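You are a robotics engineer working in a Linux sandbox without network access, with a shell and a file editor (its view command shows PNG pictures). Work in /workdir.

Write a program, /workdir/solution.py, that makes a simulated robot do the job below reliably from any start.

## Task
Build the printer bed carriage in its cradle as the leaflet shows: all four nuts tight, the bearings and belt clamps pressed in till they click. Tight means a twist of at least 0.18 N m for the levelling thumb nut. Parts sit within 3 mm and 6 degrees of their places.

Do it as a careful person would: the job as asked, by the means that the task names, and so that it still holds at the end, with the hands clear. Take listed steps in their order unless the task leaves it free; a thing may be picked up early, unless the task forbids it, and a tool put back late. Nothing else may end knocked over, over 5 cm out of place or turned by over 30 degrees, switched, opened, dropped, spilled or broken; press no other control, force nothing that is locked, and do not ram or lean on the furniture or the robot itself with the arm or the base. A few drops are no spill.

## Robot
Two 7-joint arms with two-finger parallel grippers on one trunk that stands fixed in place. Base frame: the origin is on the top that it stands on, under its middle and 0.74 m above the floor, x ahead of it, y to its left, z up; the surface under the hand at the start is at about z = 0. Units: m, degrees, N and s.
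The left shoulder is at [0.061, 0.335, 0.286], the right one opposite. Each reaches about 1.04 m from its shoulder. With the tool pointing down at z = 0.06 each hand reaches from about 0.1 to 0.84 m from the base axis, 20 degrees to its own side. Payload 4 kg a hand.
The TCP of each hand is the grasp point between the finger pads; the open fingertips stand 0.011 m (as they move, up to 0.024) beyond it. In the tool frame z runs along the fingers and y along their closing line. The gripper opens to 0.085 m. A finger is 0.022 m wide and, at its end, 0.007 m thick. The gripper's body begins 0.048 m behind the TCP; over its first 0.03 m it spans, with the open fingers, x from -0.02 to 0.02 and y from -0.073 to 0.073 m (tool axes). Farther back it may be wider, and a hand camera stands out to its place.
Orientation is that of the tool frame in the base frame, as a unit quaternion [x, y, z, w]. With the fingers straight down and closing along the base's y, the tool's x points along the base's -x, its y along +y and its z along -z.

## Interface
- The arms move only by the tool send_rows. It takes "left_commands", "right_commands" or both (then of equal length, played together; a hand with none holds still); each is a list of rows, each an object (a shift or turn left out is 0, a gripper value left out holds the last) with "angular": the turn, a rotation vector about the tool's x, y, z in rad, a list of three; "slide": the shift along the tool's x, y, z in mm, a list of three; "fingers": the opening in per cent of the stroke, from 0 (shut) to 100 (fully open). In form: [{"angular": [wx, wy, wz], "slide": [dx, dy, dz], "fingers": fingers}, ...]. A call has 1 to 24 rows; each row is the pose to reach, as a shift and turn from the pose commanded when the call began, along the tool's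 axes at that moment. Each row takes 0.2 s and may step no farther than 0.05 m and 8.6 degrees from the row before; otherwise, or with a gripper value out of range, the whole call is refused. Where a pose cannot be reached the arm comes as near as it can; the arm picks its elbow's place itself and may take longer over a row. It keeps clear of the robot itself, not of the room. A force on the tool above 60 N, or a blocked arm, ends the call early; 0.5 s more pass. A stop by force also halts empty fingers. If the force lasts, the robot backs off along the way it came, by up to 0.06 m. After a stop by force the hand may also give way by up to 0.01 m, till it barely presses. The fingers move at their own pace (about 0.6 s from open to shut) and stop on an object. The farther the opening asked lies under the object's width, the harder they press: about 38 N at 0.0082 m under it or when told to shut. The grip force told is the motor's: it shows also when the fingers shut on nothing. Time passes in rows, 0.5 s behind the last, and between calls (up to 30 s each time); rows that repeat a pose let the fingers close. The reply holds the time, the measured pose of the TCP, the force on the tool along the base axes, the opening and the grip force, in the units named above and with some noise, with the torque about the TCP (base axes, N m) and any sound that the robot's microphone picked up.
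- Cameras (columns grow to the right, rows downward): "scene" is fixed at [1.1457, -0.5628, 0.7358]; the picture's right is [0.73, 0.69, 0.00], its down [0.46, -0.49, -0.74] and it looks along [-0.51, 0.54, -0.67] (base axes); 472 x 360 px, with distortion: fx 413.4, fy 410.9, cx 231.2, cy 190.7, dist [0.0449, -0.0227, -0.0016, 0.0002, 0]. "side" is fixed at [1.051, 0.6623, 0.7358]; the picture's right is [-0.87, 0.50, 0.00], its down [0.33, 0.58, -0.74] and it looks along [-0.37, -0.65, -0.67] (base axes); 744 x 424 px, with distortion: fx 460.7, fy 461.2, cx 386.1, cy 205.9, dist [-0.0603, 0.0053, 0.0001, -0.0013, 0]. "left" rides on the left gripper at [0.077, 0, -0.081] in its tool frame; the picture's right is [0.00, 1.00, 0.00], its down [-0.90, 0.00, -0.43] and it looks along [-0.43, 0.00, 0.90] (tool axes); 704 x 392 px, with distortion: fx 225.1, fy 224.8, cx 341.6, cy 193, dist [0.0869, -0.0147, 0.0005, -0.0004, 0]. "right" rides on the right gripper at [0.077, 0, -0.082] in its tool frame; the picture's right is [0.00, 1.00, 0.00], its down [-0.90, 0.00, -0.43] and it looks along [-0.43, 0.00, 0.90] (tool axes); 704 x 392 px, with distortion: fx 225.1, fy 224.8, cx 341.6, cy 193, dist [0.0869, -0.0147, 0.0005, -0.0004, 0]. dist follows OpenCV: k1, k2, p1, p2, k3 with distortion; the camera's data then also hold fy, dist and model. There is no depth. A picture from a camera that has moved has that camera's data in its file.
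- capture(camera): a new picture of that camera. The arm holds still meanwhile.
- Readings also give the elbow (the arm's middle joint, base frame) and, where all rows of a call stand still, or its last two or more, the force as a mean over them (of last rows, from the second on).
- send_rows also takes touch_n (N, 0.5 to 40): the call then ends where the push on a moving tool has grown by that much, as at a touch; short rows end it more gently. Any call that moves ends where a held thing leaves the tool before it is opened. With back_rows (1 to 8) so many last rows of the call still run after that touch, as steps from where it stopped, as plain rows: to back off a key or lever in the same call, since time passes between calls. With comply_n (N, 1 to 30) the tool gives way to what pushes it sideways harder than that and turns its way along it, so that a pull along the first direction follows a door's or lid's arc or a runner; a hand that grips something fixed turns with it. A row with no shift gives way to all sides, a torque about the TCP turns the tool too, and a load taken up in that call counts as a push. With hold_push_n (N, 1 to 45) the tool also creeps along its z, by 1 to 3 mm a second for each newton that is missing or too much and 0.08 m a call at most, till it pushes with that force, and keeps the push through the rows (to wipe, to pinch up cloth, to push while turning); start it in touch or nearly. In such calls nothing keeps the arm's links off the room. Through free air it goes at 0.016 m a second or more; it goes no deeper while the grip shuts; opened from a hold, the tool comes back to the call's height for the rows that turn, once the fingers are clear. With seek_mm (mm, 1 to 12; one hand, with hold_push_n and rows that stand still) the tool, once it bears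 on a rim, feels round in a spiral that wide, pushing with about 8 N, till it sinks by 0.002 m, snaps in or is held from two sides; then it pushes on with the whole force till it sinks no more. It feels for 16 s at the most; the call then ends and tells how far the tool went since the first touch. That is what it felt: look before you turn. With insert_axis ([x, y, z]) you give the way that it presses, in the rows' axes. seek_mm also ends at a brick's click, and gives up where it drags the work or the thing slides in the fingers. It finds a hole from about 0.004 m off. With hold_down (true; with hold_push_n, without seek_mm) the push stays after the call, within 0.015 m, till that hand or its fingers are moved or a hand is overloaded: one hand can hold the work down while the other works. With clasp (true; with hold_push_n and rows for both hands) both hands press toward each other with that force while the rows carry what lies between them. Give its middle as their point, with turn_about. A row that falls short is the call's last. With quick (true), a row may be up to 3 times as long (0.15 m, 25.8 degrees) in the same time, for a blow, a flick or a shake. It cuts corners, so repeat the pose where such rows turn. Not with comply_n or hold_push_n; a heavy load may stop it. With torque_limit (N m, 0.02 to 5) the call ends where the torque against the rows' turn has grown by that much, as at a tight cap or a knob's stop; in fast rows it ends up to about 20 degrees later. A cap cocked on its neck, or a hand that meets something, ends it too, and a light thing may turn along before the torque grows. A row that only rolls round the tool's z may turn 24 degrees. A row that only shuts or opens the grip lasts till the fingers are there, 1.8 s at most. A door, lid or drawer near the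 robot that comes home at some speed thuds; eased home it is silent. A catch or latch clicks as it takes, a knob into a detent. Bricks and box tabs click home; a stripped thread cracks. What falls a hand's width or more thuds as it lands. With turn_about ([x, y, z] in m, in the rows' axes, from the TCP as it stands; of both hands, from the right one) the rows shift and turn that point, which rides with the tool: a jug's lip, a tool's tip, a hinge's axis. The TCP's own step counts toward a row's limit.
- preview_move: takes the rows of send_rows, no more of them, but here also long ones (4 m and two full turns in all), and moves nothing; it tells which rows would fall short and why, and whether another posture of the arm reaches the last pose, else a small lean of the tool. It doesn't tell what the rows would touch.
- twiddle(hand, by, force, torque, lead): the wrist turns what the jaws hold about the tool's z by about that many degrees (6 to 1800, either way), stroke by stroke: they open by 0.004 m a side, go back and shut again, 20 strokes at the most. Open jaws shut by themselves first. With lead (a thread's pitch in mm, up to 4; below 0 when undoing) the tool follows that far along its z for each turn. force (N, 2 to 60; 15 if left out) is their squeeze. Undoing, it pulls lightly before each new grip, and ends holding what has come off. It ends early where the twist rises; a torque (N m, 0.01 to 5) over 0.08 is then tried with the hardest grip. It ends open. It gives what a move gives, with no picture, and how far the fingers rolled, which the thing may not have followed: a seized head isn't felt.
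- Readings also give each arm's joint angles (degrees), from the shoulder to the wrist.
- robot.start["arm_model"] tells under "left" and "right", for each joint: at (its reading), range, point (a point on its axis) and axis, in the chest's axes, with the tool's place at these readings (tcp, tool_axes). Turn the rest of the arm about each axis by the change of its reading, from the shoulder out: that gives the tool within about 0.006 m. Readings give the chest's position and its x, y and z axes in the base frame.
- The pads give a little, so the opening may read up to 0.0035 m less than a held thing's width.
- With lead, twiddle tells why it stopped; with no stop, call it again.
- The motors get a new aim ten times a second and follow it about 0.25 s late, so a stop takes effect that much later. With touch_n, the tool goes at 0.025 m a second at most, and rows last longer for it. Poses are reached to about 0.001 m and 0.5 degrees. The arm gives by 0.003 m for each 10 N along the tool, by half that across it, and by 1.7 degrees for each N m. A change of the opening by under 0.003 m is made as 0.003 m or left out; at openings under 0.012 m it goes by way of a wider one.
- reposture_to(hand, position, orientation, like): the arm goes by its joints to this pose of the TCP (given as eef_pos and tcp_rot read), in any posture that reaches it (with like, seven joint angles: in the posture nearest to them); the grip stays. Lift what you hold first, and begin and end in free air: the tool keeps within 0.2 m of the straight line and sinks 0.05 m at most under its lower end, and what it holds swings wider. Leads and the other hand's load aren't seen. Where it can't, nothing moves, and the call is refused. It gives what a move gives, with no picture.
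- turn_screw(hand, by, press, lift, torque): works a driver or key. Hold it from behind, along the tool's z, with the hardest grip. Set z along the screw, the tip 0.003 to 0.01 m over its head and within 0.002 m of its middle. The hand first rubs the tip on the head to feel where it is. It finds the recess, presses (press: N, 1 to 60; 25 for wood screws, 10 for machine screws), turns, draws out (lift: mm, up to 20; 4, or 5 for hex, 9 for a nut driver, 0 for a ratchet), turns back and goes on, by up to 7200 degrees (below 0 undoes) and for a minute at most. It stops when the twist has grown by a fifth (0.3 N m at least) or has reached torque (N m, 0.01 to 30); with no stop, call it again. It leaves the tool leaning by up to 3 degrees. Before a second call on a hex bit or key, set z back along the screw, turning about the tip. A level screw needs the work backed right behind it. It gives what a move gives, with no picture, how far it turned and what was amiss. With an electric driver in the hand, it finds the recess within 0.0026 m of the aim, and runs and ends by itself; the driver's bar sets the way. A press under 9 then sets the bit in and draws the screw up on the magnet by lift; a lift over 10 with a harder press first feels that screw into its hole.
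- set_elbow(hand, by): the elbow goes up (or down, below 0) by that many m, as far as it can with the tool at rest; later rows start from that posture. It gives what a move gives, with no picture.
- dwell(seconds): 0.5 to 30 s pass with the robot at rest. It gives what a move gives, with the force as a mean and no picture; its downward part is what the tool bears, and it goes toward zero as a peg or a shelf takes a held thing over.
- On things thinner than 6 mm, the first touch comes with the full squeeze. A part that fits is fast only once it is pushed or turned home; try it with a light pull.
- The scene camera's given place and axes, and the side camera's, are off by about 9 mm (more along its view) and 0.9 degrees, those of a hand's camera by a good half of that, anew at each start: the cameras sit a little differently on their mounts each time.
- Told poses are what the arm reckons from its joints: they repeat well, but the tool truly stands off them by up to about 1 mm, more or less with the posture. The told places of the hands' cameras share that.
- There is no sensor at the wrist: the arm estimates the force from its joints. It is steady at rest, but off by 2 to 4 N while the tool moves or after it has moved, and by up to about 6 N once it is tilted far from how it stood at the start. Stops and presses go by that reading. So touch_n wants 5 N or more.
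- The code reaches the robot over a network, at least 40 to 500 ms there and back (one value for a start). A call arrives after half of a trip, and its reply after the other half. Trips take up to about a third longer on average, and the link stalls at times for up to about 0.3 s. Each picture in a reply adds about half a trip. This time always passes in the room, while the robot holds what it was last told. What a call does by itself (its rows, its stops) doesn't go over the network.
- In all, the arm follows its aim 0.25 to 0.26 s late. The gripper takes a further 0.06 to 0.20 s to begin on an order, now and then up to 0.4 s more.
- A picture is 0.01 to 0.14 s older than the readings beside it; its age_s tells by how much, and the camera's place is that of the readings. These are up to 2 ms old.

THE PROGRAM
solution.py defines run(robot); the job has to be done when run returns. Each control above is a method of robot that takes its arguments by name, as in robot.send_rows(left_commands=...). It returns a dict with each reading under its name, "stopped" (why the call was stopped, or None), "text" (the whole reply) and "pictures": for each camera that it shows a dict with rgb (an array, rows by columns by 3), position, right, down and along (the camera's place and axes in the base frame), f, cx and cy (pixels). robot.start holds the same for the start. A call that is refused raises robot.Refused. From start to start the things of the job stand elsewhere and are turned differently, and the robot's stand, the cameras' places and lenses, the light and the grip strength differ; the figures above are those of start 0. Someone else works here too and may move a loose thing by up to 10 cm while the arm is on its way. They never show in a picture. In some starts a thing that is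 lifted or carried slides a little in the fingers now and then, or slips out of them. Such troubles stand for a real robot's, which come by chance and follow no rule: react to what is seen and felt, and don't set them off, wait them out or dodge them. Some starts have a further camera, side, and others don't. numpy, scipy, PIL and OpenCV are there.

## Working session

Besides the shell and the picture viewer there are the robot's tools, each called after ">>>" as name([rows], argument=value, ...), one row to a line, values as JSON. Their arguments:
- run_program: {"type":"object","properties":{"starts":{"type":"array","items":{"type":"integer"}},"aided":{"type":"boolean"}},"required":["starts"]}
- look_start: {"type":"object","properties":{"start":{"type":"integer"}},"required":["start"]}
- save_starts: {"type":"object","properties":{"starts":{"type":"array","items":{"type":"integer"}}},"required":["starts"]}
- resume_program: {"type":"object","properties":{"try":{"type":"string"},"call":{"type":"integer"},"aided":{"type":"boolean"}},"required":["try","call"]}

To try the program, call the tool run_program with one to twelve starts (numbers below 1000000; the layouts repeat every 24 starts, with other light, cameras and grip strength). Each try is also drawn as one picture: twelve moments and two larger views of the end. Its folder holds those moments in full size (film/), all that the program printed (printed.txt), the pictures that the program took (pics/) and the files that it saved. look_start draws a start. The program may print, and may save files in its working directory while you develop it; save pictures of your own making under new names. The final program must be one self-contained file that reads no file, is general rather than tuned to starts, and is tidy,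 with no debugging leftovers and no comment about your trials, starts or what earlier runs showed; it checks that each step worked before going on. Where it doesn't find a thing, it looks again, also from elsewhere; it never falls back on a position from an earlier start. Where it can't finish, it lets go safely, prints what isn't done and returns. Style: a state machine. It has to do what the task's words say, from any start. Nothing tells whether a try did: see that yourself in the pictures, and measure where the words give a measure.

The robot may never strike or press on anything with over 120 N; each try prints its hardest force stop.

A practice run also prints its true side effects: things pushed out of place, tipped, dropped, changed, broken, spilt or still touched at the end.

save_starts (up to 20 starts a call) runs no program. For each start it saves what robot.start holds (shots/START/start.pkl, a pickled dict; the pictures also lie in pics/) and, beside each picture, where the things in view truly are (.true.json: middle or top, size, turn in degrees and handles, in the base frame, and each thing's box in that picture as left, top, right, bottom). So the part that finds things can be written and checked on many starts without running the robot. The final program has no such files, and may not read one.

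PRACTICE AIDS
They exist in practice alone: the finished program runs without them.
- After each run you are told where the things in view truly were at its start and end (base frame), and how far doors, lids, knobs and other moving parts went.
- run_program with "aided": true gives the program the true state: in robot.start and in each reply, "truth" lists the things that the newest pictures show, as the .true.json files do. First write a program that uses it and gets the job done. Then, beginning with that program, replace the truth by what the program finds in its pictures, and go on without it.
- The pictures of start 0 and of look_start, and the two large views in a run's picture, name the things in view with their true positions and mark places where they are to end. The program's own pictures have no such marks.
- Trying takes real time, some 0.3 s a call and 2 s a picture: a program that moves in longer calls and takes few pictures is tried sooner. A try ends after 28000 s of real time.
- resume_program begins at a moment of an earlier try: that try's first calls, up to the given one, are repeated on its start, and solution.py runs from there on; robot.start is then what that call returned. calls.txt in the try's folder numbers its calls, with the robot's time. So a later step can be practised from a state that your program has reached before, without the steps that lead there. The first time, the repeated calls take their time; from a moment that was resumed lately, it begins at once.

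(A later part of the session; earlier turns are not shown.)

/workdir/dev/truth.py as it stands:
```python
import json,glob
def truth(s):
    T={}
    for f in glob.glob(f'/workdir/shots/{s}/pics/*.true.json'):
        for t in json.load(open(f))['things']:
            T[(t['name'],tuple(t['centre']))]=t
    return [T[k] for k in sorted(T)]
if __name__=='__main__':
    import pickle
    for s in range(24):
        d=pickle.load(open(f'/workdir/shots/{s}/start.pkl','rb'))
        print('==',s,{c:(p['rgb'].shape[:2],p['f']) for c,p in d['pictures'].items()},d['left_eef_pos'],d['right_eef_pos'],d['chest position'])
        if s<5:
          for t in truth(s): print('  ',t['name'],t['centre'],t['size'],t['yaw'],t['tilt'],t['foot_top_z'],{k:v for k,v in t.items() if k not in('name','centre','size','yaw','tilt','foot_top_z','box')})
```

```bash
cd /workdir && cat src/j_job.py; cat dev/x_job.py dev/hooks.py dev/x_drop.py dev/x_dropB.py dev/build.py
```

```text
# ---------------------------------------------------------------- the job

PATIENCE = 8


class Job:
    """The state machine. Each state is a method that does one step, checks it and returns the next state."""

    def __init__(self, robot):
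        self.station = Station(robot)
        self.calibrated = False
        self.hold = None
        self.swing = None
        self.troubles = 0

    def run(self, state):
        while state is not None:
            try:
                state = state()
            except (Trouble, ValueError, cv2.error) as trouble:
                state = self.after(trouble)

    def after(self, trouble):
        print(f"Trouble: {trouble}.")
        self.troubles += 1
        if self.troubles > PATIENCE:
            return self.finish
        return self.recover if self.calibrated else self.locate_again

    # ------------------------------------------------------------ what is due

    def base_of(self, kind):
        return self.station.of_kind(ASSEMBLY[kind].base)[0]

    def free_seats(self, kind):
        frame = self.station.cradle if kind is BED else self.base_of(kind).pose
        taken = [part.pose for part in self.station.of_kind(kind) if part.fitted]
        return [frame @ seat for seat in ASSEMBLY[kind].seats
                if all(apart(frame @ seat, place) > 0.015 for place in taken)]

    @property
    def due(self):
        """The kind of part that the leaflet's first unfinished step is about."""
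        for kind in ASSEMBLY:
            if sum(part.fast for part in self.station.of_kind(kind)) < kind.count:
                return kind
        return None

    @property
    def unfastened(self):
        return next((part for part in self.station.parts if part.fitted and not part.fast), None)

    @property
    def in_the_way(self):
        return next((part for part in self.station.parts if not part.fitted and part.kind in SMALL
                     and covers(self.station.cradle, [BOARD], part.middle, 0.005)), None)

    def choose(self):
        if self.due is None:
            return self.finish
        if self.unfastened is not None:
            return self.tighten_nut if self.due is NUT else self.press_in
        if not self.station.loose(self.due):
            return self.look_again
        if self.in_the_way is not None:
            return self.clear_cradle
        return self.fit_nut if self.due is NUT else self.fit_part

    # ------------------------------------------------------------ looking round

    def locate(self):
        station = self.station
        pictures = dict(station.robot.start["pictures"])
        views = [arm.view_of(pictures.pop(arm.hand)) for arm in station.arms]
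        station.set_cradle(find_cradle(views + [View(picture) for picture in pictures.values()]))
        return self.calibrate

    def locate_again(self):
        """Looks for the cradle with each hand in turn, from high up."""
        station = self.station
        station.cradle = None
        for arm in station.arms:
            station.unfold(arm)
        station.set_cradle(find_cradle([view for arm in station.arms for view in station.view_round(arm)]))
        return self.calibrate

    def calibrate(self):
        """Readies the arms that reach the cradle, and finds the parts."""
        station = self.station
        station.working = [arm for arm in station.arms
                           if norm(arm.kinematics.shoulder[:2] - station.cradle[:2, 3]) < 0.88]
        for arm in station.arms:
            station.unfold(arm)
        views = [view for arm in station.working for view in station.calibrate(arm)]
        station.leaflet = find_leaflet(views, station.bench)
        station.take_stock(views)
        self.calibrated, self.troubles = True, 0
        return self.choose

    def survey(self):
        station = self.station
        views = [view for arm in station.working for view in station.view_bench(arm, [*OVERVIEW, (0, 0, 0)], 0.33)]
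        station.take_stock(views)
        return self.choose

    def look_again(self):
        """Goes over the bench from lower down till the part that is due shows."""
        station = self.station
        station.take_stock([view for arm in station.working for view in station.view_bench(arm, CLOSE_VIEWS, 0.24)])
        if not station.loose(self.due):
            raise Trouble(f"no {self.due.name} is in sight")
        return self.choose

    # ------------------------------------------------------------ assembling

    def take(self, parts, goals, final=None):
        """Takes one of these parts, and sets it down and takes it anew till it is held right for a goal."""
        station = self.station
        part = parts[self.troubles % len(parts)]
        if part.kind in (BEARING, CLAMP):
            station.inspect(part)
        for _ in range(7):
            move = plan_move(station, part, goals, final)
            self.hold = Hold(station, part, move)
            self.hold.take()
            if move.goal is None:
                self.hold.put_down(self.hold.landing)
            elif self.hold.crosswise:
                self.hold.put_down(self.hold.origin)
                part.pose = part.pose @ spin(Z, 90 * DEG)
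            else:
                return self.hold
        raise Trouble(f"the {part.kind.name} does not come to lie right")

    def clear_cradle(self):
        part = self.in_the_way
        hold = self.take([part], [spot @ spin(Z, yaw * DEG) @ part.kind.rests[0]
                                  for spot in free_spots(self.station, part) for yaw in (0, 45, 90, 135)])
        hold.put_down(hold.landing)
        self.hold = None
        self.station.confirm(part, hold.arm.capture())
        return self.choose

    def fit_part(self):
        """Lays the bed, a spring, the plate, a bearing or a belt clamp into its seat."""
        station, kind = self.station, self.due
        depth = ASSEMBLY[kind].depth
        hold = self.take(station.loose(kind), self.free_seats(kind))
        view = hold.bring_over(hold.landing, depth + 0.01)
        if kind is BED:
            place = hold.arm.cradle @ inverse(station.cradle) @ hold.landing
        else:
            base = self.base_of(kind)
            seat = inverse(base.pose) @ hold.landing
            station.measure(base, [view])
            place = base.pose @ seat
        if hold.insert(place, depth) > depth / 2:
            raise Trouble(f"the {kind.name} does not go in")
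        hold.let_go()
        part, self.hold = hold.part, None
        part.pose = place
        if kind not in (BEARING, CLAMP):
            station.confirm(part, hold.arm.capture())
            if apart(part.pose, place) > 0.004:
                raise Trouble(f"the {kind.name} lies beside its place")
            part.fast, self.troubles = True, 0
        part.fitted = True
        return self.choose

    def press_in(self):
        part = self.unfastened
        if not self.station.clicked:
            press_home(self.station, part)
        part.fast = self.station.clicked
        if not part.fast:
            part.fitted = self.troubles < 2
            raise Trouble(f"the {part.kind.name} does not click in")
        self.troubles = 0
        return self.choose

    def fit_nut(self):
        """Sets a nut on a stud, aiming by pictures of the bed from both ends of the hand's swing."""
        station, bed = self.station, self.base_of(NUT)
        goal = self.free_seats(NUT)[0]
        seat, swing = inverse(bed.pose) @ goal, plan_swing(station, raised(goal, -NUT_ENTRY))
        nuts = sorted(station.loose(NUT), key=lambda nut: norm(nut.middle - swing.arm.kinematics.shoulder))
        hold = self.take(nuts, [goal], swing)
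        station.measure(bed, [hold.bring_over(pose(goal[:3, 3], Z * yaw), 0.018)
                              for yaw in (swing.yaw - swing.span, swing.yaw)])
        place = pose((bed.pose @ seat)[:3, 3], Z * swing.yaw)
        if hold.insert(place, ASSEMBLY[NUT].depth) > 0.008:
            raise Trouble("the thumb nut does not go on its stud")
        hold.part.pose = shift(*(hold.part.pose + place)[:2, 3] / 2, place[2, 3] - NUT_ENTRY)
        hold.part.fitted, self.swing = True, swing
        hold.arm.load = np.zeros((0, 4))
        return self.tighten_nut

    def tighten_nut(self):
        station, nut = self.station, self.unfastened
        if self.hold is None:
            nut.fitted = False
            station.measure(nut, station.view_closely(nut.middle))
            nut.fitted = True
            tool = pose(nut.pose[:3, 3], Z * self.swing.yaw) @ self.swing.grasp.tool
            self.hold = Hold(station, nut, Move(self.swing.arm, self.swing.grasp, tool, tool, 0, 0.0))
            self.hold.approach()
        tighten(self.swing, nut.pose)
        nut.fast, self.troubles = True, 0
        self.hold.let_go()
        self.hold = None
        return self.choose

    # ------------------------------------------------------------ when things go wrong

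    def free_hands(self):
        """Sets down what is held and draws the hand back."""
        hold, self.hold = self.hold, None
        if hold is None:
            return
        self.station.failed_holds[hold.arm, id(hold.grasp)] += 0.4
        try:
            if hold.gripping and not hold.part.fitted:
                hold.arm.go(raised(hold.arm.aim, 0.035), stride=0.006)
                hold.put_down(hold.origin)
                return
        except Trouble as trouble:
            print(f"Trouble: {trouble}.")
        hold.let_go()

    def recover(self):
        self.free_hands()
        return self.survey

    def finish(self):
        self.troubles = PATIENCE
        try:
            self.free_hands()
            for arm in self.station.working:
                self.station.park(arm)
        except Trouble as trouble:
            print(f"Trouble: {trouble}.")
        for kind in ASSEMBLY:
            done = sum(part.fast for part in self.station.of_kind(kind))
            if done < kind.count:
                print(f"Not done: {kind.name}, {done} of {kind.count} fitted.")
        if self.due is None:
            print("The bed carriage is built.")


def run(robot):
    job = Job(robot)
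    job.run(job.locate)
_tighten = tighten; _stroke = stroke; REC = []
def stroke(swing, place, span):
    t = _stroke(swing, place, span); REC.append((span, t)); return t
def tighten(swing, axis):
    REC.clear()
    try: _tighten(swing, axis)
    finally:
        short = [t for s, t in REC if s < 0.5]
        log('TIGHTEN', swing.arm.hand, 'span %.0f' % (swing.span / DEG), 'turns %.1f' % (sum(s for s, t in REC if s > 0.5) / 2 / np.pi), 'twist', ' '.join('%.0f%s' % (100 * t, 's' if s < 0.5 else '') for s, t in REC), 'mean %.0f' % (100 * np.mean(short[-8:] or [0])), '|')
def dev_run(job, state):
    n = 0
    while state is not None:
        name = DEV['state'] = state.__name__; DEV['job'] = job
        if job.calibrated and job.due is globals().get('STOP_AT', 0): say('stop here'); return
        if name != 'choose': log('STATE', name, getattr(job.due, 'name', None))
        if name == 'choose' and job.station.cradle is not None:
            checkpoint('c%04d' % DEV['calls'], job)
        try: state = state()
        except Trouble as e:
            log('TROUBLE', e); state = quiet(job.after, e)
            n += 1
            if n > globals().get('MAX_TROUBLES', 6): say('too many'); return
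_stock = Station.take_stock
def _dev_stock(self, views):
    _stock(self, views); log('STOCK', ' '.join('%s(%d,%d,%d/%d)' % (p.kind.name.split()[-1][:3], *np.round(p.middle * 1e3), tilt_of(p.pose) / DEG) for p in self.parts if not p.fitted))
    seen = {}
    for v in views:
        for t in getattr(v, 'truth', None) or []: seen[(t['name'].split()[-1][:3], *np.round(np.array(t['centre']) * 1e3).astype(int).tolist(), t['tilt'])] = 1
    log('TRUE ', ' '.join('%s(%d,%d,%d/%d)' % k for k in sorted(seen)))
Station.take_stock = _dev_stock
def run(robot):
    try:
        job = resumed(robot)
        if job is None:
            job = Job(robot); DEV['station'] = job.station; state = job.locate
        else:
            if not isinstance(job, Job):
                st = job[0] if isinstance(job, tuple) else job
                st.clicked = False; st.failed_holds = Counter()
                for p in st.parts: p.fast = p.fitted
                job = Job.__new__(Job); job.__dict__.update(station=st, hold=None, swing=None, views=[], troubles=0)
            state = job.choose
        if 'prepare' in globals(): state = prepare(job) or state
        dev_run(job, state)
        import resource; log('END', 'rss', resource.getrusage(0).ru_maxrss // 1024, 'cpu %.0f' % time.process_time())
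    except Exception:
        log(traceback.format_exc()); print(traceback.format_exc()[-150:])

def quiet(f, *a):
    import contextlib
    with contextlib.redirect_stdout(io.StringIO()): return f(*a)
# ---- development hooks
import pickle, time, traceback, base64, zlib, io
np.set_printoptions(precision=2, suppress=True, linewidth=200)
DEV = {'calls': 0, 'views': 0, 'station': None}
LOG = open('log.txt', 'w')
KINDS = {k.name: k for k in (*FLAT, *SMALL)}
def log(*a):
    st = DEV['station']
    print('[%d %.0fs]' % (DEV['calls'], st.readings.get('clock', 0) if st else 0), *a, file=LOG, flush=True)
def say(*a):
    log(*a); print(*a)
def show6(T):
    return '(%s | %s)' % (' '.join('%.1f' % v for v in T[:3, 3] * 1e3), ' '.join('%.1f' % v for v in turn_of(T) / DEG))
def truth_of(st, name, near):
    ts = [t for t in st.readings.get('truth', []) if name in t['name']]
    if not ts: return None
    t = min(ts, key=lambda t: norm(np.array(t['centre'])[:2] - near[:2]))
    return t['centre'], t['yaw'], t['tilt']
_capture = Arm.capture
def _dev_capture(self):
    robot = self.station.robot
    self.rest()
    reply = robot.capture(camera=self.hand); DEV['calls'] += 1
    if 'truth' in reply: self.station.readings['truth'] = reply['truth']
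    view = self.view_of(reply['pictures'][self.hand])
    DEV['views'] += 1
    view.number = DEV['views']; view.truth = reply.get('truth')
    ok, png = cv2.imencode('.png', reply['pictures'][self.hand]['rgb'])
    pickle.dump({**view.__dict__, 'rgb': png, 'maps': {}, 'hand': self.hand, 'opening': self.opening, 'joints': self.joints, 'gains': self.gains,
                 'truth': reply.get('truth'), 'state': freeze(self.station)}, open(f'view{view.number:03d}.pkl', 'wb'))
    log('view', view.number, self.hand)
    return view
Arm.capture = _dev_capture
_call = Station.call
def _dev_call(self, name, **a):
    DEV['station'] = self
    DEV['calls'] += 1
    r = _call(self, name, **a)
    hand = a.get('hand') or ('left' if 'left_commands' in a else 'right' if 'right_commands' in a else None)
    arm = [x for x in self.arms if x.hand == hand]
    extra = {k: v for k, v in a.items() if k not in ('left_commands', 'right_commands', 'position', 'orientation', 'like', 'hand')}
    known = {k for k in r if k.startswith(('left_', 'right_', 'chest'))} | {'text', 'pictures', 'truth', 'clock', 'stopped'} | {k for k in r if 'allow a turn' in k}
    if name == 'dwell' and a['seconds'] == 0.5: return r
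    log(name, hand, len(a.get(f'{hand}_commands', ())) or '', extra or '', *([np.round(arm[0].tool[:3, 3] * 1e3, 1), 'F', arm[0].reading('force'), 'T', arm[0].reading('torque'), 'w%.1f' % (arm[0].opening * 1e3), 'g%.0f' % arm[0].reading('grasp_force')] if arm else []),
        (r['stopped'] or '')[:110], {k: r[k] for k in r if k not in known} or '')
    return r
Station.call = _dev_call
_measure = Station.measure
def _dev_measure(self, part, views, *a, **k):
    before = part.pose
    try: r = _measure(self, part, views, *a, **k)
    except Trouble as e:
        log('measure failed', e); raise
    log('measure', part.kind.name, 'sup %.2f n %d' % (r.support, r.count), 'moved', show6(inverse(pose(before[:3, 3])) @ part.pose @ inverse(before) @ pose(before[:3, 3])), 'mid', part.middle * 1e3, 'yaw %.1f' % (yaw_of(part.pose) / DEG), 'truth', truth_of(self, part.kind.name, part.middle))
    return r
Station.measure = _dev_measure
class _P(pickle.Pickler):
    def persistent_id(self, o):
        if isinstance(o, Kind): return ('kind', o.name)
        if DEV['station'] is not None and o is DEV['station'].robot: return ('robot', '')
        if isinstance(o, type) and globals().get(o.__name__) is o and o.__module__ == Station.__module__: return ('class', o.__name__)
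        return None
def freeze(obj):
    st = DEV['station']
    if st is None: return None
    keep = st.readings; st.readings = {k: v for k, v in keep.items() if k not in ('pictures', 'text')}
    f = io.BytesIO()
    try: _P(f).dump(obj)
    finally: st.readings = keep
    return zlib.compress(f.getvalue())
def thaw(data, robot):
    class U(pickle.Unpickler):
        def persistent_load(self, p): return KINDS[p[1]] if p[0] == 'kind' else robot if p[0] == 'robot' else globals()[p[1]]
    return U(io.BytesIO(zlib.decompress(data))).load()
def checkpoint(name, obj):
    pickle.dump((DEV['calls'], freeze(obj)), open(f'state_{name}.pkl', 'wb')); log('CHECKPOINT', name, DEV['calls'])
def resumed(robot):
    if 'RESUME' not in globals(): return None
    DEV['calls'], data = pickle.loads(base64.b64decode(RESUME))
    obj = thaw(data, robot)
    st = obj[0] if isinstance(obj, tuple) else getattr(obj, 'station', obj)
    for a in st.arms:
        if not hasattr(a, 'aim'): a.aim = a.tool
    DEV['station'] = st
    return obj
_sight = Hold.sight
def _dev_sight(self, view):
    f = _sight(self, view)
    mid = carry(view.tool @ self.seat, middle_of(self.part.kind.bulk))
    t = truth_of(self.station, self.part.kind.name, mid)
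    log('sight', self.part.kind.name, 'sup %.2f n %d' % (f.support, f.count), 'slip', show6(f.pose @ inverse(self.seen)), 'true-seat', t and ((np.array(t[0]) - mid) * 1e3, t[2]))
    return f
Hold.sight = _dev_sight
_plan = plan_move
def plan_move(station, part, *a, **k):
    t = time.time(); m = _plan(station, part, *a, **k)
    f = lambda T: round(np.degrees(np.arctan2(T[2, 0], -T[2, 2])))
    log('PLAN', part.kind.name, m.arm.hand, 'w%.0f' % (m.grasp.width * 1e3), 'lean', f(m.start), f(m.end), 'from', m.start[:3, 3] * 1e3, 'to', m.end[:3, 3] * 1e3, 'goal', m.goal, 'cost %.1f' % m.cost, '%.1fs' % (time.time() - t))
    return m
_insert = Hold.insert
def _dev_insert(self, place, depth):
    r = _insert(self, place, depth); log('INSERT', self.part.kind.name, '%.1f' % (r * 1e3), 'off', (self.part.pose - place)[:2, 3] * 1e3); return r
Hold.insert = _dev_insert
import os
MAX_TROUBLES = 14
RNG = np.random.default_rng(zlib.crc32(os.getcwd().encode()) + int(time.time()))
DROPS = {}
_travel = Arm.travel
def _drop_travel(self, target, obstacles):
    hold = DEV['job'].hold
    if hold and hold.arm is self and len(self.load) and hold.part.kind in DROPS and apart(self.tool, target) > 0.1 and DEV['state'] != 'recover':
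        DROPS[hold.part.kind] -= 1
        if DROPS[hold.part.kind] == 0:
            path = self.route(target, obstacles)
            k = max(1, int(RNG.uniform(0.35, 1) * (len(path) - 3)))
            self.follow(path[:k]); self.follow(path[k:k + 3], fingers=self.opening + 0.012)
            log('INJECTED DROP', hold.part.kind.name, self.tool[:3, 3] * 1e3)
            raise Trouble('injected drop')
    _travel(self, target, obstacles)
Arm.travel = _drop_travel
DROPS.update({NUT: int(RNG.integers(1, 5)), BEARING: int(RNG.integers(1, 3)), CLAMP: int(RNG.integers(1, 5))})
import sys,glob,base64,pickle
files=[a for a in sys.argv[1:] if a.endswith('.py')]; states=[a for a in sys.argv[1:] if a.endswith('.pkl')]
parts=[open(f).read().rstrip('\n')+'\n' for f in sorted(glob.glob('/workdir/src/*.py'))]+[open('/workdir/dev/'+f).read() for f in files]
for s in states:
    d=open(s,'rb').read(); parts.append('RESUME = %r\n'%base64.b64encode(d).decode()); print('resume at call',pickle.loads(d)[0])
src='\n\n'.join(parts)
compile(src,'solution.py','exec')
open('/workdir/solution.py','w').write(src); print(len(src.splitlines()),'lines')
```

```bash
cd /workdir && grep -nE "STATE|TROUBLE|STOCK|TRUE|INSERT|INJECT|measure|PLAN" runs/025_start31/log.txt | cut -c1-260 | sed -n 1,140p
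```

```text
1:[0 0s] STATE locate heated bed
2:[0 0s] STATE calibrate heated bed
30:[36 76s] STOCK bed(331,-945,17/0) pla(335,-322,9/0) res(105,-795,6/0) spr(172,-744,10/0) spr(61,-565,10/0) spr(264,-746,10/0) spr(86,-902,10/0) nut(151,-103,6/0) nut(186,-375,7/0) nut(121,-218,6/0) nut(259,-153,6/0) bea(293,-685,18/0) bea(165,-868,8/0) cla(
31:[36 76s] TRUE  bea(165,-868,8/0) bea(292,-685,17/3) bed(331,-945,17/0) car(-140,-180,45/0) cla(110,-470,8/90) cla(411,-572,8/90) lea(-90,-696,133/0) nut(121,-219,7/0) nut(151,-104,7/0) nut(186,-375,7/0) nut(259,-153,7/0) pla(335,-323,9/0) res(105,-795,6/0) 
33:[36 76s] STATE clear_cradle heated bed
42:[46 116s] measure linear bearing sup 0.58 n 83 moved (0.1 0.0 0.0 | 0.0 -0.0 0.5) mid [ 293.17 -684.63   17.5 ] yaw 111.3 truth ([0.292, -0.685, 0.017], 111.0, 3)
43:[46 116s] PLAN linear bearing right w45 lean 0 0 from [ 293.17 -684.63   38.83] to [ 129.76 -999.99   28.83] goal 0 cost 2.4 0.2s
48:[51 123s] measure linear bearing sup 0.57 n 38 moved (-0.0 0.1 0.0 | 0.0 0.0 1.7) mid [ 293.15 -684.54   17.5 ] yaw -67.1 truth ([0.292, -0.685, 0.017], 111.0, 3)
68:[71 152s] measure linear bearing sup 0.62 n 41 moved (-0.1 0.4 0.0 | -0.0 0.0 -1.2) mid [ 129.7  -999.61    7.5 ] yaw 178.8 truth ([0.129, -0.999, 0.008], -1.0, 0)
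70:[71 152s] STATE fit_part heated bed
71:[71 152s] PLAN heated bed right w31 lean -8 -7 from [ 332.54 -943.98   31.35] to [ 291.61 -580.15   41.35] goal 0 cost 1.5 0.1s
76:[76 162s] measure heated bed sup 1.00 n 335 moved (0.6 0.1 0.0 | 0.0 -0.0 0.1) mid [ 332.01 -944.78   17.  ] yaw -51.0 truth ([0.331, -0.945, 0.017], 129.0, 0)
85:[84 174s] INJECTED DROP heated bed [ 342.  -701.2   92.8]
86:[84 174s] TROUBLE injected drop
87:[84 174s] STATE recover heated bed
90:[86 177s] STATE survey heated bed
104:[104 213s] STOCK bed(353,-749,30/5) pla(335,-322,9/0) res(105,-794,6/0) spr(62,-565,10/0) spr(85,-903,10/0) spr(172,-743,10/0) spr(264,-745,10/0) nut(151,-103,6/0) nut(186,-375,7/0) nut(121,-218,7/0) nut(259,-153,6/0) bea(165,-868,8/0) bea(129,-999,8/0) cl
105:[104 213s] TRUE  bea(129,-999,8/0) bea(165,-868,8/0) bed(353,-750,30/6) car(-140,-180,45/0) cla(110,-470,8/90) cla(411,-572,8/90) lea(-90,-696,133/0) nut(121,-219,7/0) nut(151,-104,7/0) nut(186,-375,7/0) nut(259,-153,7/0) pla(335,-323,9/0) res(105,-795,6/0
107:[104 213s] STATE fit_part heated bed
108:[104 213s] PLAN heated bed right w22 lean -12 -7 from [ 354.24 -751.64   44.41] to [ 290.16 -581.68   42.01] goal 0 cost 1.5 0.0s
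114:[110 232s] measure heated bed sup 0.62 n 111 moved (1.1 -0.9 0.0 | 0.0 0.0 0.0) mid [ 353.67 -750.28   29.59] yaw -72.4 truth ([0.353, -0.75, 0.03], 108.0, 6)
131:[126 254s] INSERT heated bed 2.8 off [-0.11  1.06]
135:[130 259s] measure heated bed sup 0.89 n 211 moved (0.3 -0.7 0.0 | -0.0 -0.0 0.1) mid [ 290.45 -580.85   27.  ] yaw -90.0 truth ([0.29, -0.58, 0.027], 90.0, 0)
137:[130 259s] STATE fit_part levelling spring
138:[130 259s] PLAN levelling spring right w12 lean -30 -30 from [  56.98 -581.77   28.8 ] to [ 362.4  -681.26   41.81] goal 0 cost 1.8 0.4s
142:[134 265s] measure levelling spring sup 0.76 n 29 moved (0.2 0.0 -0.0 | 0.0 0.0 0.0) mid [  61.78 -564.52   10.  ] yaw -104.9 truth ([0.061, -0.565, 0.01], 77.0, 0)
155:[146 282s] INJECTED DROP levelling spring [ 362.8 -680.7   88.8]
156:[146 282s] TROUBLE injected drop
157:[146 282s] STATE recover levelling spring
160:[148 285s] STATE survey levelling spring
174:[166 321s] STOCK pla(335,-323,9/0) res(105,-795,6/0) spr(265,-745,10/0) spr(173,-743,10/0) spr(85,-902,10/0) spr(303,-676,24/0) nut(121,-219,6/0) nut(186,-375,7/0) nut(151,-103,6/0) nut(258,-153,6/0) bea(165,-868,8/0) bea(128,-999,8/0) cla(110,-471,8/90) c
175:[166 321s] TRUE  bea(129,-999,8/0) bea(165,-868,8/0) bed(290,-580,27/0) car(-140,-180,45/0) cla(110,-470,8/90) cla(411,-572,8/90) lea(-90,-696,133/0) nut(121,-219,7/0) nut(151,-104,7/0) nut(186,-375,7/0) nut(259,-153,7/0) pla(335,-323,9/0) res(105,-795,6/0
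177:[166 321s] STATE clear_cradle levelling spring
178:[166 321s] PLAN levelling spring right w12 lean 0 0 from [ 303.04 -675.5    45.6 ] to [ 349.95 -800.21   31.6 ] goal 0 cost 1.4 0.4s
182:[170 333s] measure levelling spring sup 0.81 n 26 moved (-0.1 0.6 -0.0 | -0.0 0.0 0.0) mid [ 302.89 -674.92   24.  ] yaw 42.9 truth ([0.303, -0.675, 0.023], 120.0, 0)
201:[189 357s] measure levelling spring sup 0.84 n 27 moved (-0.9 0.5 -0.0 | -0.0 0.0 0.0) mid [ 349.03 -799.68   10.  ] yaw 0.0 truth ([0.349, -0.8, 0.01], 78.0, 0)
203:[189 357s] STATE fit_part levelling spring
204:[189 357s] PLAN levelling spring right w12 lean 0 0 from [ 172.79 -743.15   31.6 ] to [ 353.48 -665.82   44.6 ] goal 0 cost 1.4 0.4s
208:[193 363s] measure levelling spring sup 0.91 n 29 moved (0.3 0.3 -0.0 | -0.0 0.0 0.0) mid [ 173.12 -742.82   10.  ] yaw 15.7 truth ([0.173, -0.743, 0.01], 169.0, 0)
222:[206 380s] measure heated bed sup 1.00 n 127 moved (0.3 0.6 0.0 | -0.0 0.0 -0.1) mid [ 290.75 -580.23   27.  ] yaw -90.1 truth ([0.29, -0.58, 0.027], 90.0, 0)
230:[213 391s] INSERT levelling spring -0.1 off [-0.16 -0.42]
234:[217 396s] measure levelling spring sup 0.96 n 23 moved (-1.3 -1.2 -0.0 | -0.0 -0.0 -0.0) mid [ 352.3  -666.59   23.  ] yaw 44.9 truth ([0.353, -0.666, 0.023], -162.0, 0)
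236:[217 396s] STATE fit_part levelling spring
237:[217 396s] PLAN levelling spring right w12 lean -7 -7 from [ 266.28 -745.08   32.83] to [ 227.59 -666.69   45.83] goal 2 cost 1.5 0.3s
241:[221 401s] measure levelling spring sup 0.88 n 30 moved (-0.5 0.8 -0.0 | -0.0 0.0 0.0) mid [ 264.23 -744.23   10.  ] yaw -0.5 truth ([0.265, -0.744, 0.01], -19.0, 0)
251:[230 415s] measure heated bed sup 0.96 n 97 moved (-0.4 -0.3 0.0 | -0.0 -0.0 0.0) mid [ 290.4  -580.56   27.  ] yaw -90.1 truth ([0.29, -0.58, 0.027], 90.0, 0)
257:[235 424s] INSERT levelling spring 0.1 off [ 0.42 -0.28]
261:[239 429s] measure levelling spring sup 0.69 n 20 moved (0.3 -0.2 -0.0 | 0.0 -0.0 -0.0) mid [ 227.55 -665.65   23.  ] yaw -90.1 truth ([0.227, -0.667, 0.023], -108.0, 0)
263:[239 429s] STATE fit_part levelling spring
264:[239 429s] PLAN levelling spring right w12 lean -8 -7 from [  86.55 -902.06   32.83] to [ 354.89 -496.44   45.83] goal 1 cost 1.5 0.3s
268:[243 437s] measure levelling spring sup 0.97 n 33 moved (-1.3 -0.7 -0.0 | -0.0 0.0 -0.0) mid [  83.65 -902.74   10.  ] yaw 0.3 truth ([0.084, -0.903, 0.01], -117.0, 0)
283:[257 457s] measure heated bed sup 0.94 n 141 moved (0.6 -0.8 0.0 | -0.0 0.0 0.0) mid [ 291.   -581.38   27.  ] yaw -90.1 truth ([0.29, -0.581, 0.027], 90.0, 0)
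291:[264 469s] INSERT levelling spring -0.3 off [0.26 0.12]
295:[268 473s] measure levelling spring sup 0.87 n 20 moved (0.3 0.8 -0.0 | -0.0 0.0 -0.0) mid [ 354.41 -495.68   23.  ] yaw -30.1 truth ([0.355, -0.497, 0.023], -149.0, 0)
297:[268 473s] STATE fit_part levelling spring
298:[268 473s] PLAN levelling spring right w12 lean -15 -15 from [ 352.21 -799.68   33.61] to [ 230.34 -498.56   46.61] goal 0 cost 1.8 0.3s
302:[272 480s] measure levelling spring sup 0.97 n 34 moved (0.0 -0.1 -0.0 | -0.0 0.0 -0.0) mid [ 349.04 -799.75   10.  ] yaw -0.0 truth ([0.349, -0.8, 0.01], 78.0, 0)
316:[285 498s] measure failed the heated bed is not where it should be
317:[285 498s] TROUBLE the heated bed is not where it should be
318:[285 498s] STATE recover levelling spring
331:[297 517s] STATE survey levelling spring
346:[316 555s] STOCK pla(335,-323,9/0) res(105,-795,6/0) spr(350,-801,10/0) nut(121,-218,6/0) nut(186,-375,7/0) nut(259,-153,6/0) nut(151,-103,7/0) bea(165,-868,8/0) bea(129,-999,8/0) cla(411,-572,8/89) cla(111,-470,8/90)
347:[316 555s] TRUE  bea(129,-999,8/0) bea(165,-868,8/0) bed(291,-581,27/0) car(-140,-180,45/0) cla(110,-470,8/90) cla(411,-572,8/90) lea(-90,-696,133/0) nut(121,-219,7/0) nut(151,-104,7/0) nut(186,-375,7/0) nut(259,-153,7/0) pla(335,-323,9/0) res(105,-795,6/0
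349:[316 555s] STATE fit_part levelling spring
350:[316 555s] PLAN levelling spring right w12 lean -35 -35 from [ 369.39 -801.06   28.46] to [ 228.07 -515.43   41.46] goal 0 cost 2.0 0.3s
354:[320 568s] measure levelling spring sup 0.84 n 32 moved (-2.1 1.3 -0.0 | 0.0 0.0 0.0) mid [ 348.17 -799.85   10.  ] yaw 0.3 truth ([0.35, -0.8, 0.01], 78.0, 0)
367:[332 585s] measure heated bed sup 0.71 n 47 moved (-0.8 -0.1 0.0 | -0.0 0.0 -0.1) mid [ 290.2  -581.44   27.  ] yaw -90.2 truth ([0.291, -0.581, 0.027], 90.0, 0)
374:[339 598s] send_rows right 3 {'seek_mm': 3, 'hold_push_n': 8, 'insert_axis': [0.5732030417369014, 0.0036212105760943802, 0.8194053696294209]} [ 227.4 -514.1   41.9] F [-3.2 -0.2  2. ] T [-0.17 -0.29 -0.17] w11.7 g43 stopped in row 3 (right hand): it sank a
375:[339 598s] INSERT levelling spring 0.3 off [-0.09  1.5 ]
379:[343 603s] measure levelling spring sup 0.57 n 17 moved (0.4 4.1 -0.0 | 0.0 0.0 0.0) mid [ 227.81 -492.1    23.  ] yaw -90.2 truth ([0.228, -0.496, 0.023], -12.0, 0)
380:[343 603s] TROUBLE the levelling spring lies beside its place
381:[343 603s] STATE recover levelling spring
382:[343 603s] STATE survey levelling spring
396:[361 637s] STOCK pla(335,-322,9/0) res(105,-795,6/0) spr(227,-497,24/0) nut(121,-218,7/0) nut(186,-375,7/0) nut(258,-153,6/0) nut(151,-103,7/0) bea(165,-868,8/0) bea(129,-999,8/0) cla(110,-471,8/89) cla(411,-572,8/89)
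397:[361 637s] TRUE  bea(129,-999,8/0) bea(165,-868,8/0) bed(291,-581,27/0) car(-140,-180,45/0) cla(110,-470,8/90) cla(411,-572,8/90) lea(-90,-696,133/0) nut(121,-219,7/0) nut(151,-104,7/0) nut(186,-375,7/0) nut(259,-153,7/0) pla(335,-323,9/0) res(105,-795,6/0
399:[361 637s] STATE clear_cradle levelling spring
400:[361 637s] PLAN levelling spring right w12 lean -35 -35 from [ 223.58 -515.23   42.47] to [ 289.07 -800.13   28.46] goal 0 cost 2.0 0.4s
405:[366 653s] measure levelling spring sup 0.76 n 22 moved (1.0 2.8 -0.0 | 0.0 0.0 -0.0) mid [ 228.47 -493.75   24.01] yaw -101.7 truth ([0.228, -0.496, 0.023], -12.0, 0)
426:[387 681s] measure levelling spring sup 0.82 n 31 moved (1.7 0.6 -0.0 | -0.0 0.0 -0.0) mid [ 271.64 -799.51   10.  ] yaw -0.0 truth ([0.273, -0.8, 0.01], 90.0, 0)
428:[387 681s] STATE fit_part levelling spring
429:[387 681s] PLAN levelling spring right w12 lean -35 -35 from [ 290.76 -799.51   28.46] to [ 227.4  -515.37   41.46] goal 0 cost 2.0 0.4s
433:[391 685s] measure levelling spring sup 0.79 n 30 moved (-0.6 0.1 -0.0 | -0.0 0.0 0.0) mid [ 271.03 -799.37   10.  ] yaw -0.0 truth ([0.273, -0.8, 0.01], 90.0, 0)
445:[402 701s] measure heated bed sup 0.72 n 48 moved (-0.1 -0.5 -0.0 | -0.0 0.0 0.0) mid [ 290.15 -581.92   27.  ] yaw -90.2 truth ([0.291, -0.581, 0.027], 90.0, 0)
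452:[409 715s] send_rows right 3 {'seek_mm': 3, 'hold_push_n': 8, 'insert_axis': [0.5779616720385772, 0.0004897184119128095, 0.8160637633360817]} [ 227.5 -513.7   41.2] F [-1.2  0.7  4.6] T [-0.62  0.02  0.15] w12.1 g42 stopped in row 3 (right hand): it sank a
453:[409 715s] INSERT levelling spring -0.1 off [-0.02  2.78]
457:[413 719s] measure levelling spring sup 0.72 n 21 moved (0.0 5.4 0.0 | 0.0 0.0 0.0) mid [ 227.41 -491.37   23.  ] yaw -90.2 truth ([0.227, -0.496, 0.023], -1.0, 0)
458:[413 719s] TROUBLE the levelling spring lies beside its place
459:[413 719s] STATE recover levelling spring
460:[413 719s] STATE survey levelling spring
474:[431 754s] STOCK pla(335,-322,9/0) res(105,-795,6/0) spr(227,-495,24/0) nut(121,-218,7/0) nut(186,-375,7/0) nut(151,-103,6/0) nut(259,-152,6/0) bea(166,-869,8/0) bea(129,-999,8/0) cla(110,-470,8/90) cla(411,-572,8/89)
475:[431 754s] TRUE  bea(129,-999,8/0) bea(165,-868,8/0) bed(290,-581,27/0) car(-140,-180,45/0) cla(110,-470,8/90) cla(411,-572,8/90) lea(-90,-696,133/0) nut(121,-219,7/0) nut(151,-104,7/0) nut(186,-375,7/0) nut(259,-153,7/0) pla(335,-323,9/0) res(105,-795,6/0
477:[431 754s] STATE clear_cradle levelling spring
478:[431 754s] PLAN levelling spring right w12 lean -35 -35 from [ 223.09 -514.01   42.47] to [ 289.07 -800.13   28.46] goal 0 cost 2.0 0.4s
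483:[436 770s] measure levelling spring sup 0.55 n 16 moved (0.7 2.3 -0.0 | 0.0 0.0 0.0) mid [ 227.83 -493.     24.01] yaw -102.3 truth ([0.227, -0.496, 0.023], -1.0, 0)
502:[455 796s] measure levelling spring sup 0.79 n 30 moved (1.3 0.2 -0.0 | -0.0 0.0 -0.0) mid [ 271.26 -799.92   10.  ] yaw -0.0 truth ([0.273, -0.8, 0.01], 101.0, 0)
504:[455 796s] STATE fit_part levelling spring
505:[455 796s] PLAN levelling spring right w12 lean -35 -35 from [ 290.38 -799.92   28.46] to [ 227.33 -515.86   41.46] goal 0 cost 2.0 0.3s
509:[459 800s] measure levelling spring sup 0.76 n 29 moved (0.5 0.1 -0.0 | -0.0 0.0 -0.0) mid [ 271.76 -799.83   10.  ] yaw -0.0 truth ([0.273, -0.8, 0.01], 101.0, 0)
523:[472 818s] measure heated bed sup 0.71 n 47 moved (0.2 -0.0 -0.0 | -0.0 -0.0 -0.0) mid [ 290.34 -581.96   27.  ] yaw -90.2 truth ([0.29, -0.58, 0.027], 90.0, 0)
530:[479 832s] send_rows right 3 {'seek_mm': 3, 'hold_push_n': 8, 'insert_axis': [0.5743038712185489, 0.0031219987987698428, 0.8186362541610829]} [ 227.1 -513.9   40.8] F [-2.   0.6  2.5] T [-0.31 -0.22 -0.01] w11.7 g43 stopped in row 3 (right hand): it sank a
531:[479 832s] INSERT levelling spring -0.3 off [-0.23  2.41]
535:[483 836s] measure levelling spring sup 0.79 n 23 moved (0.2 5.8 0.0 | 0.0 0.0 0.0) mid [ 227.8 -491.    23. ] yaw -90.2 truth ([0.227, -0.495, 0.023], 10.0, 0)
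536:[483 836s] TROUBLE the levelling spring lies beside its place
537:[483 836s] STATE recover levelling spring
538:[483 836s] STATE survey levelling spring
552:[501 870s] STOCK pla(335,-323,9/0) res(105,-795,6/0) spr(228,-495,24/0) nut(122,-219,6/0) nut(186,-375,7/0) nut(258,-152,6/0) nut(150,-103,7/0) bea(165,-869,8/0) bea(128,-999,8/0) cla(411,-572,8/89) cla(111,-471,8/89)
553:[501 870s] TRUE  bea(129,-999,8/0) bea(165,-868,8/0) bed(290,-580,27/0) car(-140,-180,45/0) cla(110,-470,8/90) cla(411,-572,8/90) lea(-90,-696,133/0) nut(121,-219,7/0) nut(151,-104,7/0) nut(186,-375,7/0) nut(259,-153,7/0) pla(335,-323,9/0) res(105,-795,6/0
555:[501 870s] STATE clear_cradle levelling spring
556:[501 870s] PLAN levelling spring right w12 lean -35 -35 from [ 223.24 -513.91   42.47] to [ 289.07 -800.13   28.46] goal 0 cost 2.0 0.4s
561:[506 884s] measure levelling spring sup 0.52 n 15 moved (0.6 2.0 -0.0 | 0.0 0.0 0.0) mid [ 228.15 -493.24   24.01] yaw -103.0 truth ([0.227, -0.495, 0.023], 10.0, 0)
581:[526 912s] measure levelling spring sup 0.74 n 29 moved (1.7 0.1 -0.0 | -0.0 0.0 -0.0) mid [ 271.69 -800.07   10.  ] yaw -0.0 truth ([0.272, -0.8, 0.01], 113.0, 0)
583:[526 912s] STATE fit_part levelling spring
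584:[526 912s] PLAN levelling spring right w12 lean -35 -35 from [ 290.81 -800.07   28.46] to [ 227.54 -515.89   41.46] goal 0 cost 2.0 0.3s
588:[530 916s] measure levelling spring sup 0.79 n 30 moved (-0.6 0.0 -0.0 | 0.0 0.0 0.0) mid [ 271.08 -800.03   10.  ] yaw 0.0 truth ([0.272, -0.8, 0.01], 113.0, 0)
602:[543 934s] measure heated bed sup 0.72 n 49 moved (-0.1 0.6 0.0 | 0.0 0.0 -0.1) mid [ 290.21 -581.33   27.  ] yaw -90.3 truth ([0.29, -0.58, 0.027], 90.0, 0)
610:[550 945s] INSERT levelling spring -0.3 off [-0.07  0.29]
614:[554 950s] measure levelling spring sup 0.63 n 19 moved (0.0 3.3 -0.0 | -0.0 0.0 -0.0) mid [ 227.69 -492.73   23.  ] yaw -90.3 truth ([0.228, -0.497, 0.023], 23.0, 0)
616:[554 950s] STATE fit_part carriage plate
617:[554 950s] PLAN carriage plate right w67 lean -15 -15 from [ 336.29 -322.83   25.21] to [ 291.4  -581.34   58.21] goal 0 cost 1.7 0.0s
621:[558 956s] measure carriage plate sup 0.63 n 534 moved (-0.5 0.3 0.0 | -0.0 -0.0 -0.0) mid [ 334.61 -322.31    9.  ] yaw -99.4 truth ([0.335, -0.323, 0.009], -99.0, 0)
634:[570 972s] INJECTED DROP carriage plate [ 337.9 -469.6   83.9]
635:[570 972s] TROUBLE injected drop
636:[570 972s] STATE recover carriage plate
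639:[572 976s] STATE survey carriage plate
653:[590 1008s] STOCK pla(346,-416,17/3) res(105,-795,6/0) nut(151,-104,6/0) nut(121,-219,6/0) nut(186,-375,7/0) nut(258,-153,6/0) bea(166,-868,8/0) bea(129,-999,8/0) cla(411,-572,8/89) cla(110,-471,10/179)
654:[590 1008s] TRUE  bea(129,-999,8/0) bea(165,-868,8/0) bed(290,-581,27/0) car(-140,-180,45/0) cla(110,-470,8/90) cla(411,-572,8/90) lea(-90,-696,133/0) nut(121,-219,7/0) nut(151,-104,7/0) nut(186,-375,7/0) nut(259,-153,7/0) pla(346,-416,16/4) res(105,-795,6
656:[590 1008s] STATE fit_part carriage plate
657:[590 1008s] PLAN carriage plate right w67 lean -8 -8 from [ 346.4  -415.48   31.8 ] to [ 290.78 -581.34   57.23] goal 0 cost 1.6 0.0s
661:[594 1021s] measure carriage plate sup 0.68 n 547 moved (-0.1 0.1 0.0 | -0.0 -0.0 -0.2) mid [ 345.44 -416.28   16.62] yaw -96.4 truth ([0.346, -0.416, 0.016], -96.0, 4)
673:[605 1036s] measure heated bed sup 1.00 n 210 moved (0.9 0.5 0.0 | 0.0 -0.0 0.3) mid [ 291.08 -580.88   27.  ] yaw -90.0 truth ([0.29, -0.581, 0.027], 90.0, 0)
677:[608 1041s] INSERT carriage plate 0.7 off [ 0.47 -0.46]
681:[612 1046s] measure carriage plate sup 0.77 n 633 moved (-0.0 -0.3 0.0 | 0.0 -0.0 -0.1) mid [ 291.03 -581.15   42.01] yaw -90.1 truth ([0.291, -0.581, 0.042], -90.0, 0)
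```

```bash
cd /workdir && sed -n 305,318p runs/025_start31/log.txt | cut -c1-250; cat dev/sv.py; cat dev/load.py; cat dev/all.sh; cat dev/sum.py
```

```text
[275 484s] send_rows right 2  [ 352.1 -799.4   45.6] F [0.7 1.4 2.2] T [-0.28  0.05  0.05] w20.9 g0  
[276 485s] send_rows right 2  [ 352.1 -799.7   46.1] F [-0.4  1.2  0.4] T [-0.27 -0.03  0.04] w20.9 g0  
[277 486s] send_rows right 2  [ 352.3 -799.8   45.6] F [0.5 0.  2. ] T [-0.11  0.16  0.08] w20.9 g0  
[278 488s] send_rows right 6 {'touch_n': 6} [ 352.3 -799.3   33.4] F [-0.4  1.3  2.3] T [-0.3  -0.01  0.09] w20.9 g0  
[279 489s] send_rows right 1  [ 352.4 -799.4   33.7] F [-0.4  1.4  2.6] T [-0.32 -0.01  0.09] w11.7 g43  
[281 490s] view 51 right
[281 490s] sight levelling spring sup 0.72 n 13 slip (0.7 0.1 3.0 | -0.2 -7.1 0.0) true-seat (array([-0.06,  0.4 ,  0.1 ]), 0)
[282 492s] send_rows right 4  [ 352.5 -799.4   53.7] F [1.2 1.3 1.2] T [-0.29  0.07  0.05] w11.7 g43  
[283 497s] send_rows right 20  [ 231.  -498.3   87.9] F [ 0.5 -0.1  1.3] T [-0.15 -0.11  0.14] w11.7 g43  
[285 498s] view 52 right
[285 498s] sight levelling spring sup 0.88 n 15 slip (0.4 0.0 1.5 | 0.0 -3.6 0.0) true-seat (array([0.36, 0.03, 0.58]), 1)
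[285 498s] measure failed the heated bed is not where it should be
[285 498s] TROUBLE the heated bed is not where it should be
[285 498s] STATE recover levelling spring
# sv.py run crop(x0,y0,x1,y1 or -) zoom cols n...
from load import *
run=sys.argv[1]; c=None if sys.argv[2]=='-' else list(map(int,sys.argv[2].split(',')))
ims=[]
for n in sys.argv[5:]:
    im=loadview(run,int(n)).raw
    if c: im=im[c[1]:c[3],c[0]:c[2]]
    ims.append(np.ascontiguousarray(im))
show(ims,int(sys.argv[4]),float(sys.argv[3]))
import glob,pickle,sys,time
exec(''.join(open(f).read()+'\n' for f in sorted(glob.glob('/workdir/src/*.py'))))
from truth import truth
np.set_printoptions(precision=3,suppress=True,linewidth=200)
def loadview(run,n):
    v=View.__new__(View); v.__dict__.update(pickle.load(open(f'/workdir/runs/{run}/view{n:03d}.pkl','rb')))
    if v.rgb.ndim<3: v.raw=cv2.imdecode(v.rgb,1); v.rgb=v.raw; v.balance(v.gains); return v
    if 'raw' not in v.__dict__: v.raw=v.rgb
    v.rgb=v.raw.astype(np.float32); v.maps={}; return v
import zlib,io
def thaw(data):
    K={k.name:k for k in (*FLAT,*SMALL)}
    class U(pickle.Unpickler):
        def persistent_load(self,p): return K[p[1]] if p[0]=='kind' else None if p[0]=='robot' else globals()[p[1]]
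    return U(io.BytesIO(zlib.decompress(data))).load()
def show6(T): return '(%s | %s)' % (' '.join('%.1f' % v for v in T[:3, 3] * 1e3), ' '.join('%.1f' % v for v in turn_of(T) / DEG))
def show(ims,cols=2,scale=1,out='/workdir/v/a.png'):
    ims=[np.asarray(i) for i in ims]
    ims=[(np.clip(i,0,1)*255).astype(np.uint8) if i.dtype!=np.uint8 else i for i in ims]
    ims=[np.dstack([i]*3) if i.ndim==2 else i for i in ims]
    ims=[cv2.resize(i,None,fx=scale,fy=scale,interpolation=cv2.INTER_AREA if scale<1 else cv2.INTER_CUBIC) for i in ims]
    H=max(i.shape[0] for i in ims);W=max(i.shape[1] for i in ims)
    im=np.zeros((H*((len(ims)+cols-1)//cols),W*cols,3),np.uint8)
    for k,i in enumerate(ims): im[k//cols*H:k//cols*H+i.shape[0],k%cols*W:k%cols*W+i.shape[1]]=i
    cv2.imwrite(out,im[:,:,::-1])
SURVEYS={int(r.split('start')[1]):r.split('/')[-1] for r in sorted(glob.glob('/workdir/runs/00[78]_*'))}
def survey(s):
    info=pickle.load(open(f'/workdir/runs/{SURVEYS[s]}/info.pkl','rb'))
    for h,i in info.items():
        for k in('calib','survey'):
            i[k]=[loadview(SURVEYS[s],n) for n in i[k]]
            for v in i[k]: v.correct(i['correction'])
    return info

def oldview(run,name,hand):
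    d=pickle.load(open(f'/workdir/runs/{run}/{name}.pkl','rb'))
    info=pickle.load(open('/workdir/runs/007_start0/info2.pkl','rb'))
    v=View(d['pic'],info[hand][0],np.array([1.08,1,.94])); v.raw=d['pic']['rgb']
    v.tool=pose(d['pos'],Rotation.from_matrix(d['rot']).as_rotvec()); v.screens=placed(v.tool,finger_solids(0.085)); return v
def draw(v,layers,place,screens=(),zoom=3,half=None,at=None):
    im=cv2.resize(v.raw,None,fx=zoom,fy=zoom,interpolation=cv2.INTER_CUBIC); allp=[]
    for L,c in zip(layers,[(0,255,255),(255,0,255),(255,255,0)]):
        pts,_=outline(v,placed(place,L.solids),[*placed(place,L.screens),*v.screens,*screens])
        if not len(pts): continue
        px=v.project(pts); allp.append(px)
        for p in (px+0.5)*zoom-0.5: cv2.circle(im,(int(round(p[0]*16)),int(round(p[1]*16))),12,c,-1,cv2.LINE_AA,4)
    if half:
        c=v.project(place[:3,3]) if at is None else at
        if allp and at is None: a=np.vstack(allp); c=(a.min(0)+a.max(0))/2
        h=np.broadcast_to(half,2)
        x,y=np.clip(c,h,v.size-h).astype(int); im=im[(y-h[1])*zoom:(y+h[1])*zoom,(x-h[0])*zoom:(x+h[0])*zoom]
    return im
def survey2(s):
    """survey views with the joint calibration and colour gains"""
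    import os
    info=survey(s); f=f'/workdir/runs/{SURVEYS[s]}/info2.pkl'
    if not os.path.exists(f): pickle.dump({h:calibrate(i['calib']+i['survey'],i['cradle']) for h,i in info.items()},open(f,'wb'))
    for h,(c,C) in pickle.load(open(f,'rb')).items():
        i=info[h]; i['correction'],i['cradle']=c,C
        for v in i['calib']+i['survey']: v.correct(c)
        i['gains']=colour_gains(i['calib'],C)
        for v in i['calib']+i['survey']: v.balance(i['gains'])
    return info
import re,os
def stock_views(run):
    """for each STOCK in a run's log: (views, station as it was before that stock-taking, call)"""
    L=open(f'/workdir/runs/{run}/log.txt').read().split('\n'); cur=[]; first=True
    for i,l in enumerate(L):
        if ' STATE ' in l: cur=[]
        m=re.search(r'\] view (\d+) ',l)
        if m: cur.append(int(m.group(1)))
        if ' STOCK ' in l:
            vs=[loadview(run,n) for n in cur]
            if first and int(l[1:].split()[0])<150 and os.path.exists(f'/workdir/runs/{run}/state_c%04d.pkl'%int(l[1:].split()[0])):
                st=thaw(pickle.load(open(f'/workdir/runs/{run}/state_c%04d.pkl'%int(l[1:].split()[0]),'rb'))[1]).station
                keep=[]
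                for a in st.arms:
                    mine=[v for v in vs if v.hand==a.hand][-(9 if len(st.working)==1 else 7):]
                    for v in mine: v.mount(a.mount); v.rgb=v.raw; v.balance(a.gains)
                    keep+=mine[5:]+mine[1:5:2]
                vs=keep
            else: st=thaw(vs[-1].state)
            first=False
            yield vs,st,int(l[1:].split()[0])
#!/bin/bash
cd /workdir/dev; (python3 t_sim.py -v $1 $(seq 0 11) > /tmp/s1.txt 2>&1 &  python3 t_sim.py -v $1 $(seq 12 23) > /tmp/s2.txt 2>&1; wait)
cat /tmp/s1.txt /tmp/s2.txt | grep -v '^   ' | sed 's/The bed carriage is built. /OK/' | cut -c1-170 | awk '/OK$/ && NF==8 {printf "%s:%s/%s ", $1,$3,$7; next} {print "\n" $0}'; echo
# sum.py run-prefix [-v]
import glob,sys,re
for d in sorted(glob.glob(f'/workdir/runs/{sys.argv[1]}*'),key=lambda d:int(d.split('start')[1])):
    try: L=open(d+'/log.txt').read().split('\n')
    except Exception: print(d,'no log'); continue
    ins=[l.split('INSERT ')[1].split(' off')[0].split() for l in L if 'INSERT' in l]
    g=[int(m) for l in L for m in re.findall(r' g(\d+) ',l)]
    print('==',d.split('/')[-1],L[-2][:60] if len(L)>1 else '','| grip',max(g or [0]),'| moves',sum('PLAN' in l for l in L),'seeks',sum("'seek_mm'" in l for l in L))
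    print('   ins',' '.join(i[-2][:2]+i[-1] for i in ins),'| nuts',' '.join(re.search(r'turns (\S+)',l).group(1)+'/'+l.split(' |')[0].split()[-1] for l in L if 'TIGHTEN' in l))
    for l in L:
        if 'TROUBLE' in l or 'Error' in l or ('heard' in l and 'snap' not in l): print('   ',l[:20] if 'heard' in l else '', l[l.index('heard'):][:60] if 'heard' in l else l[:130])
```

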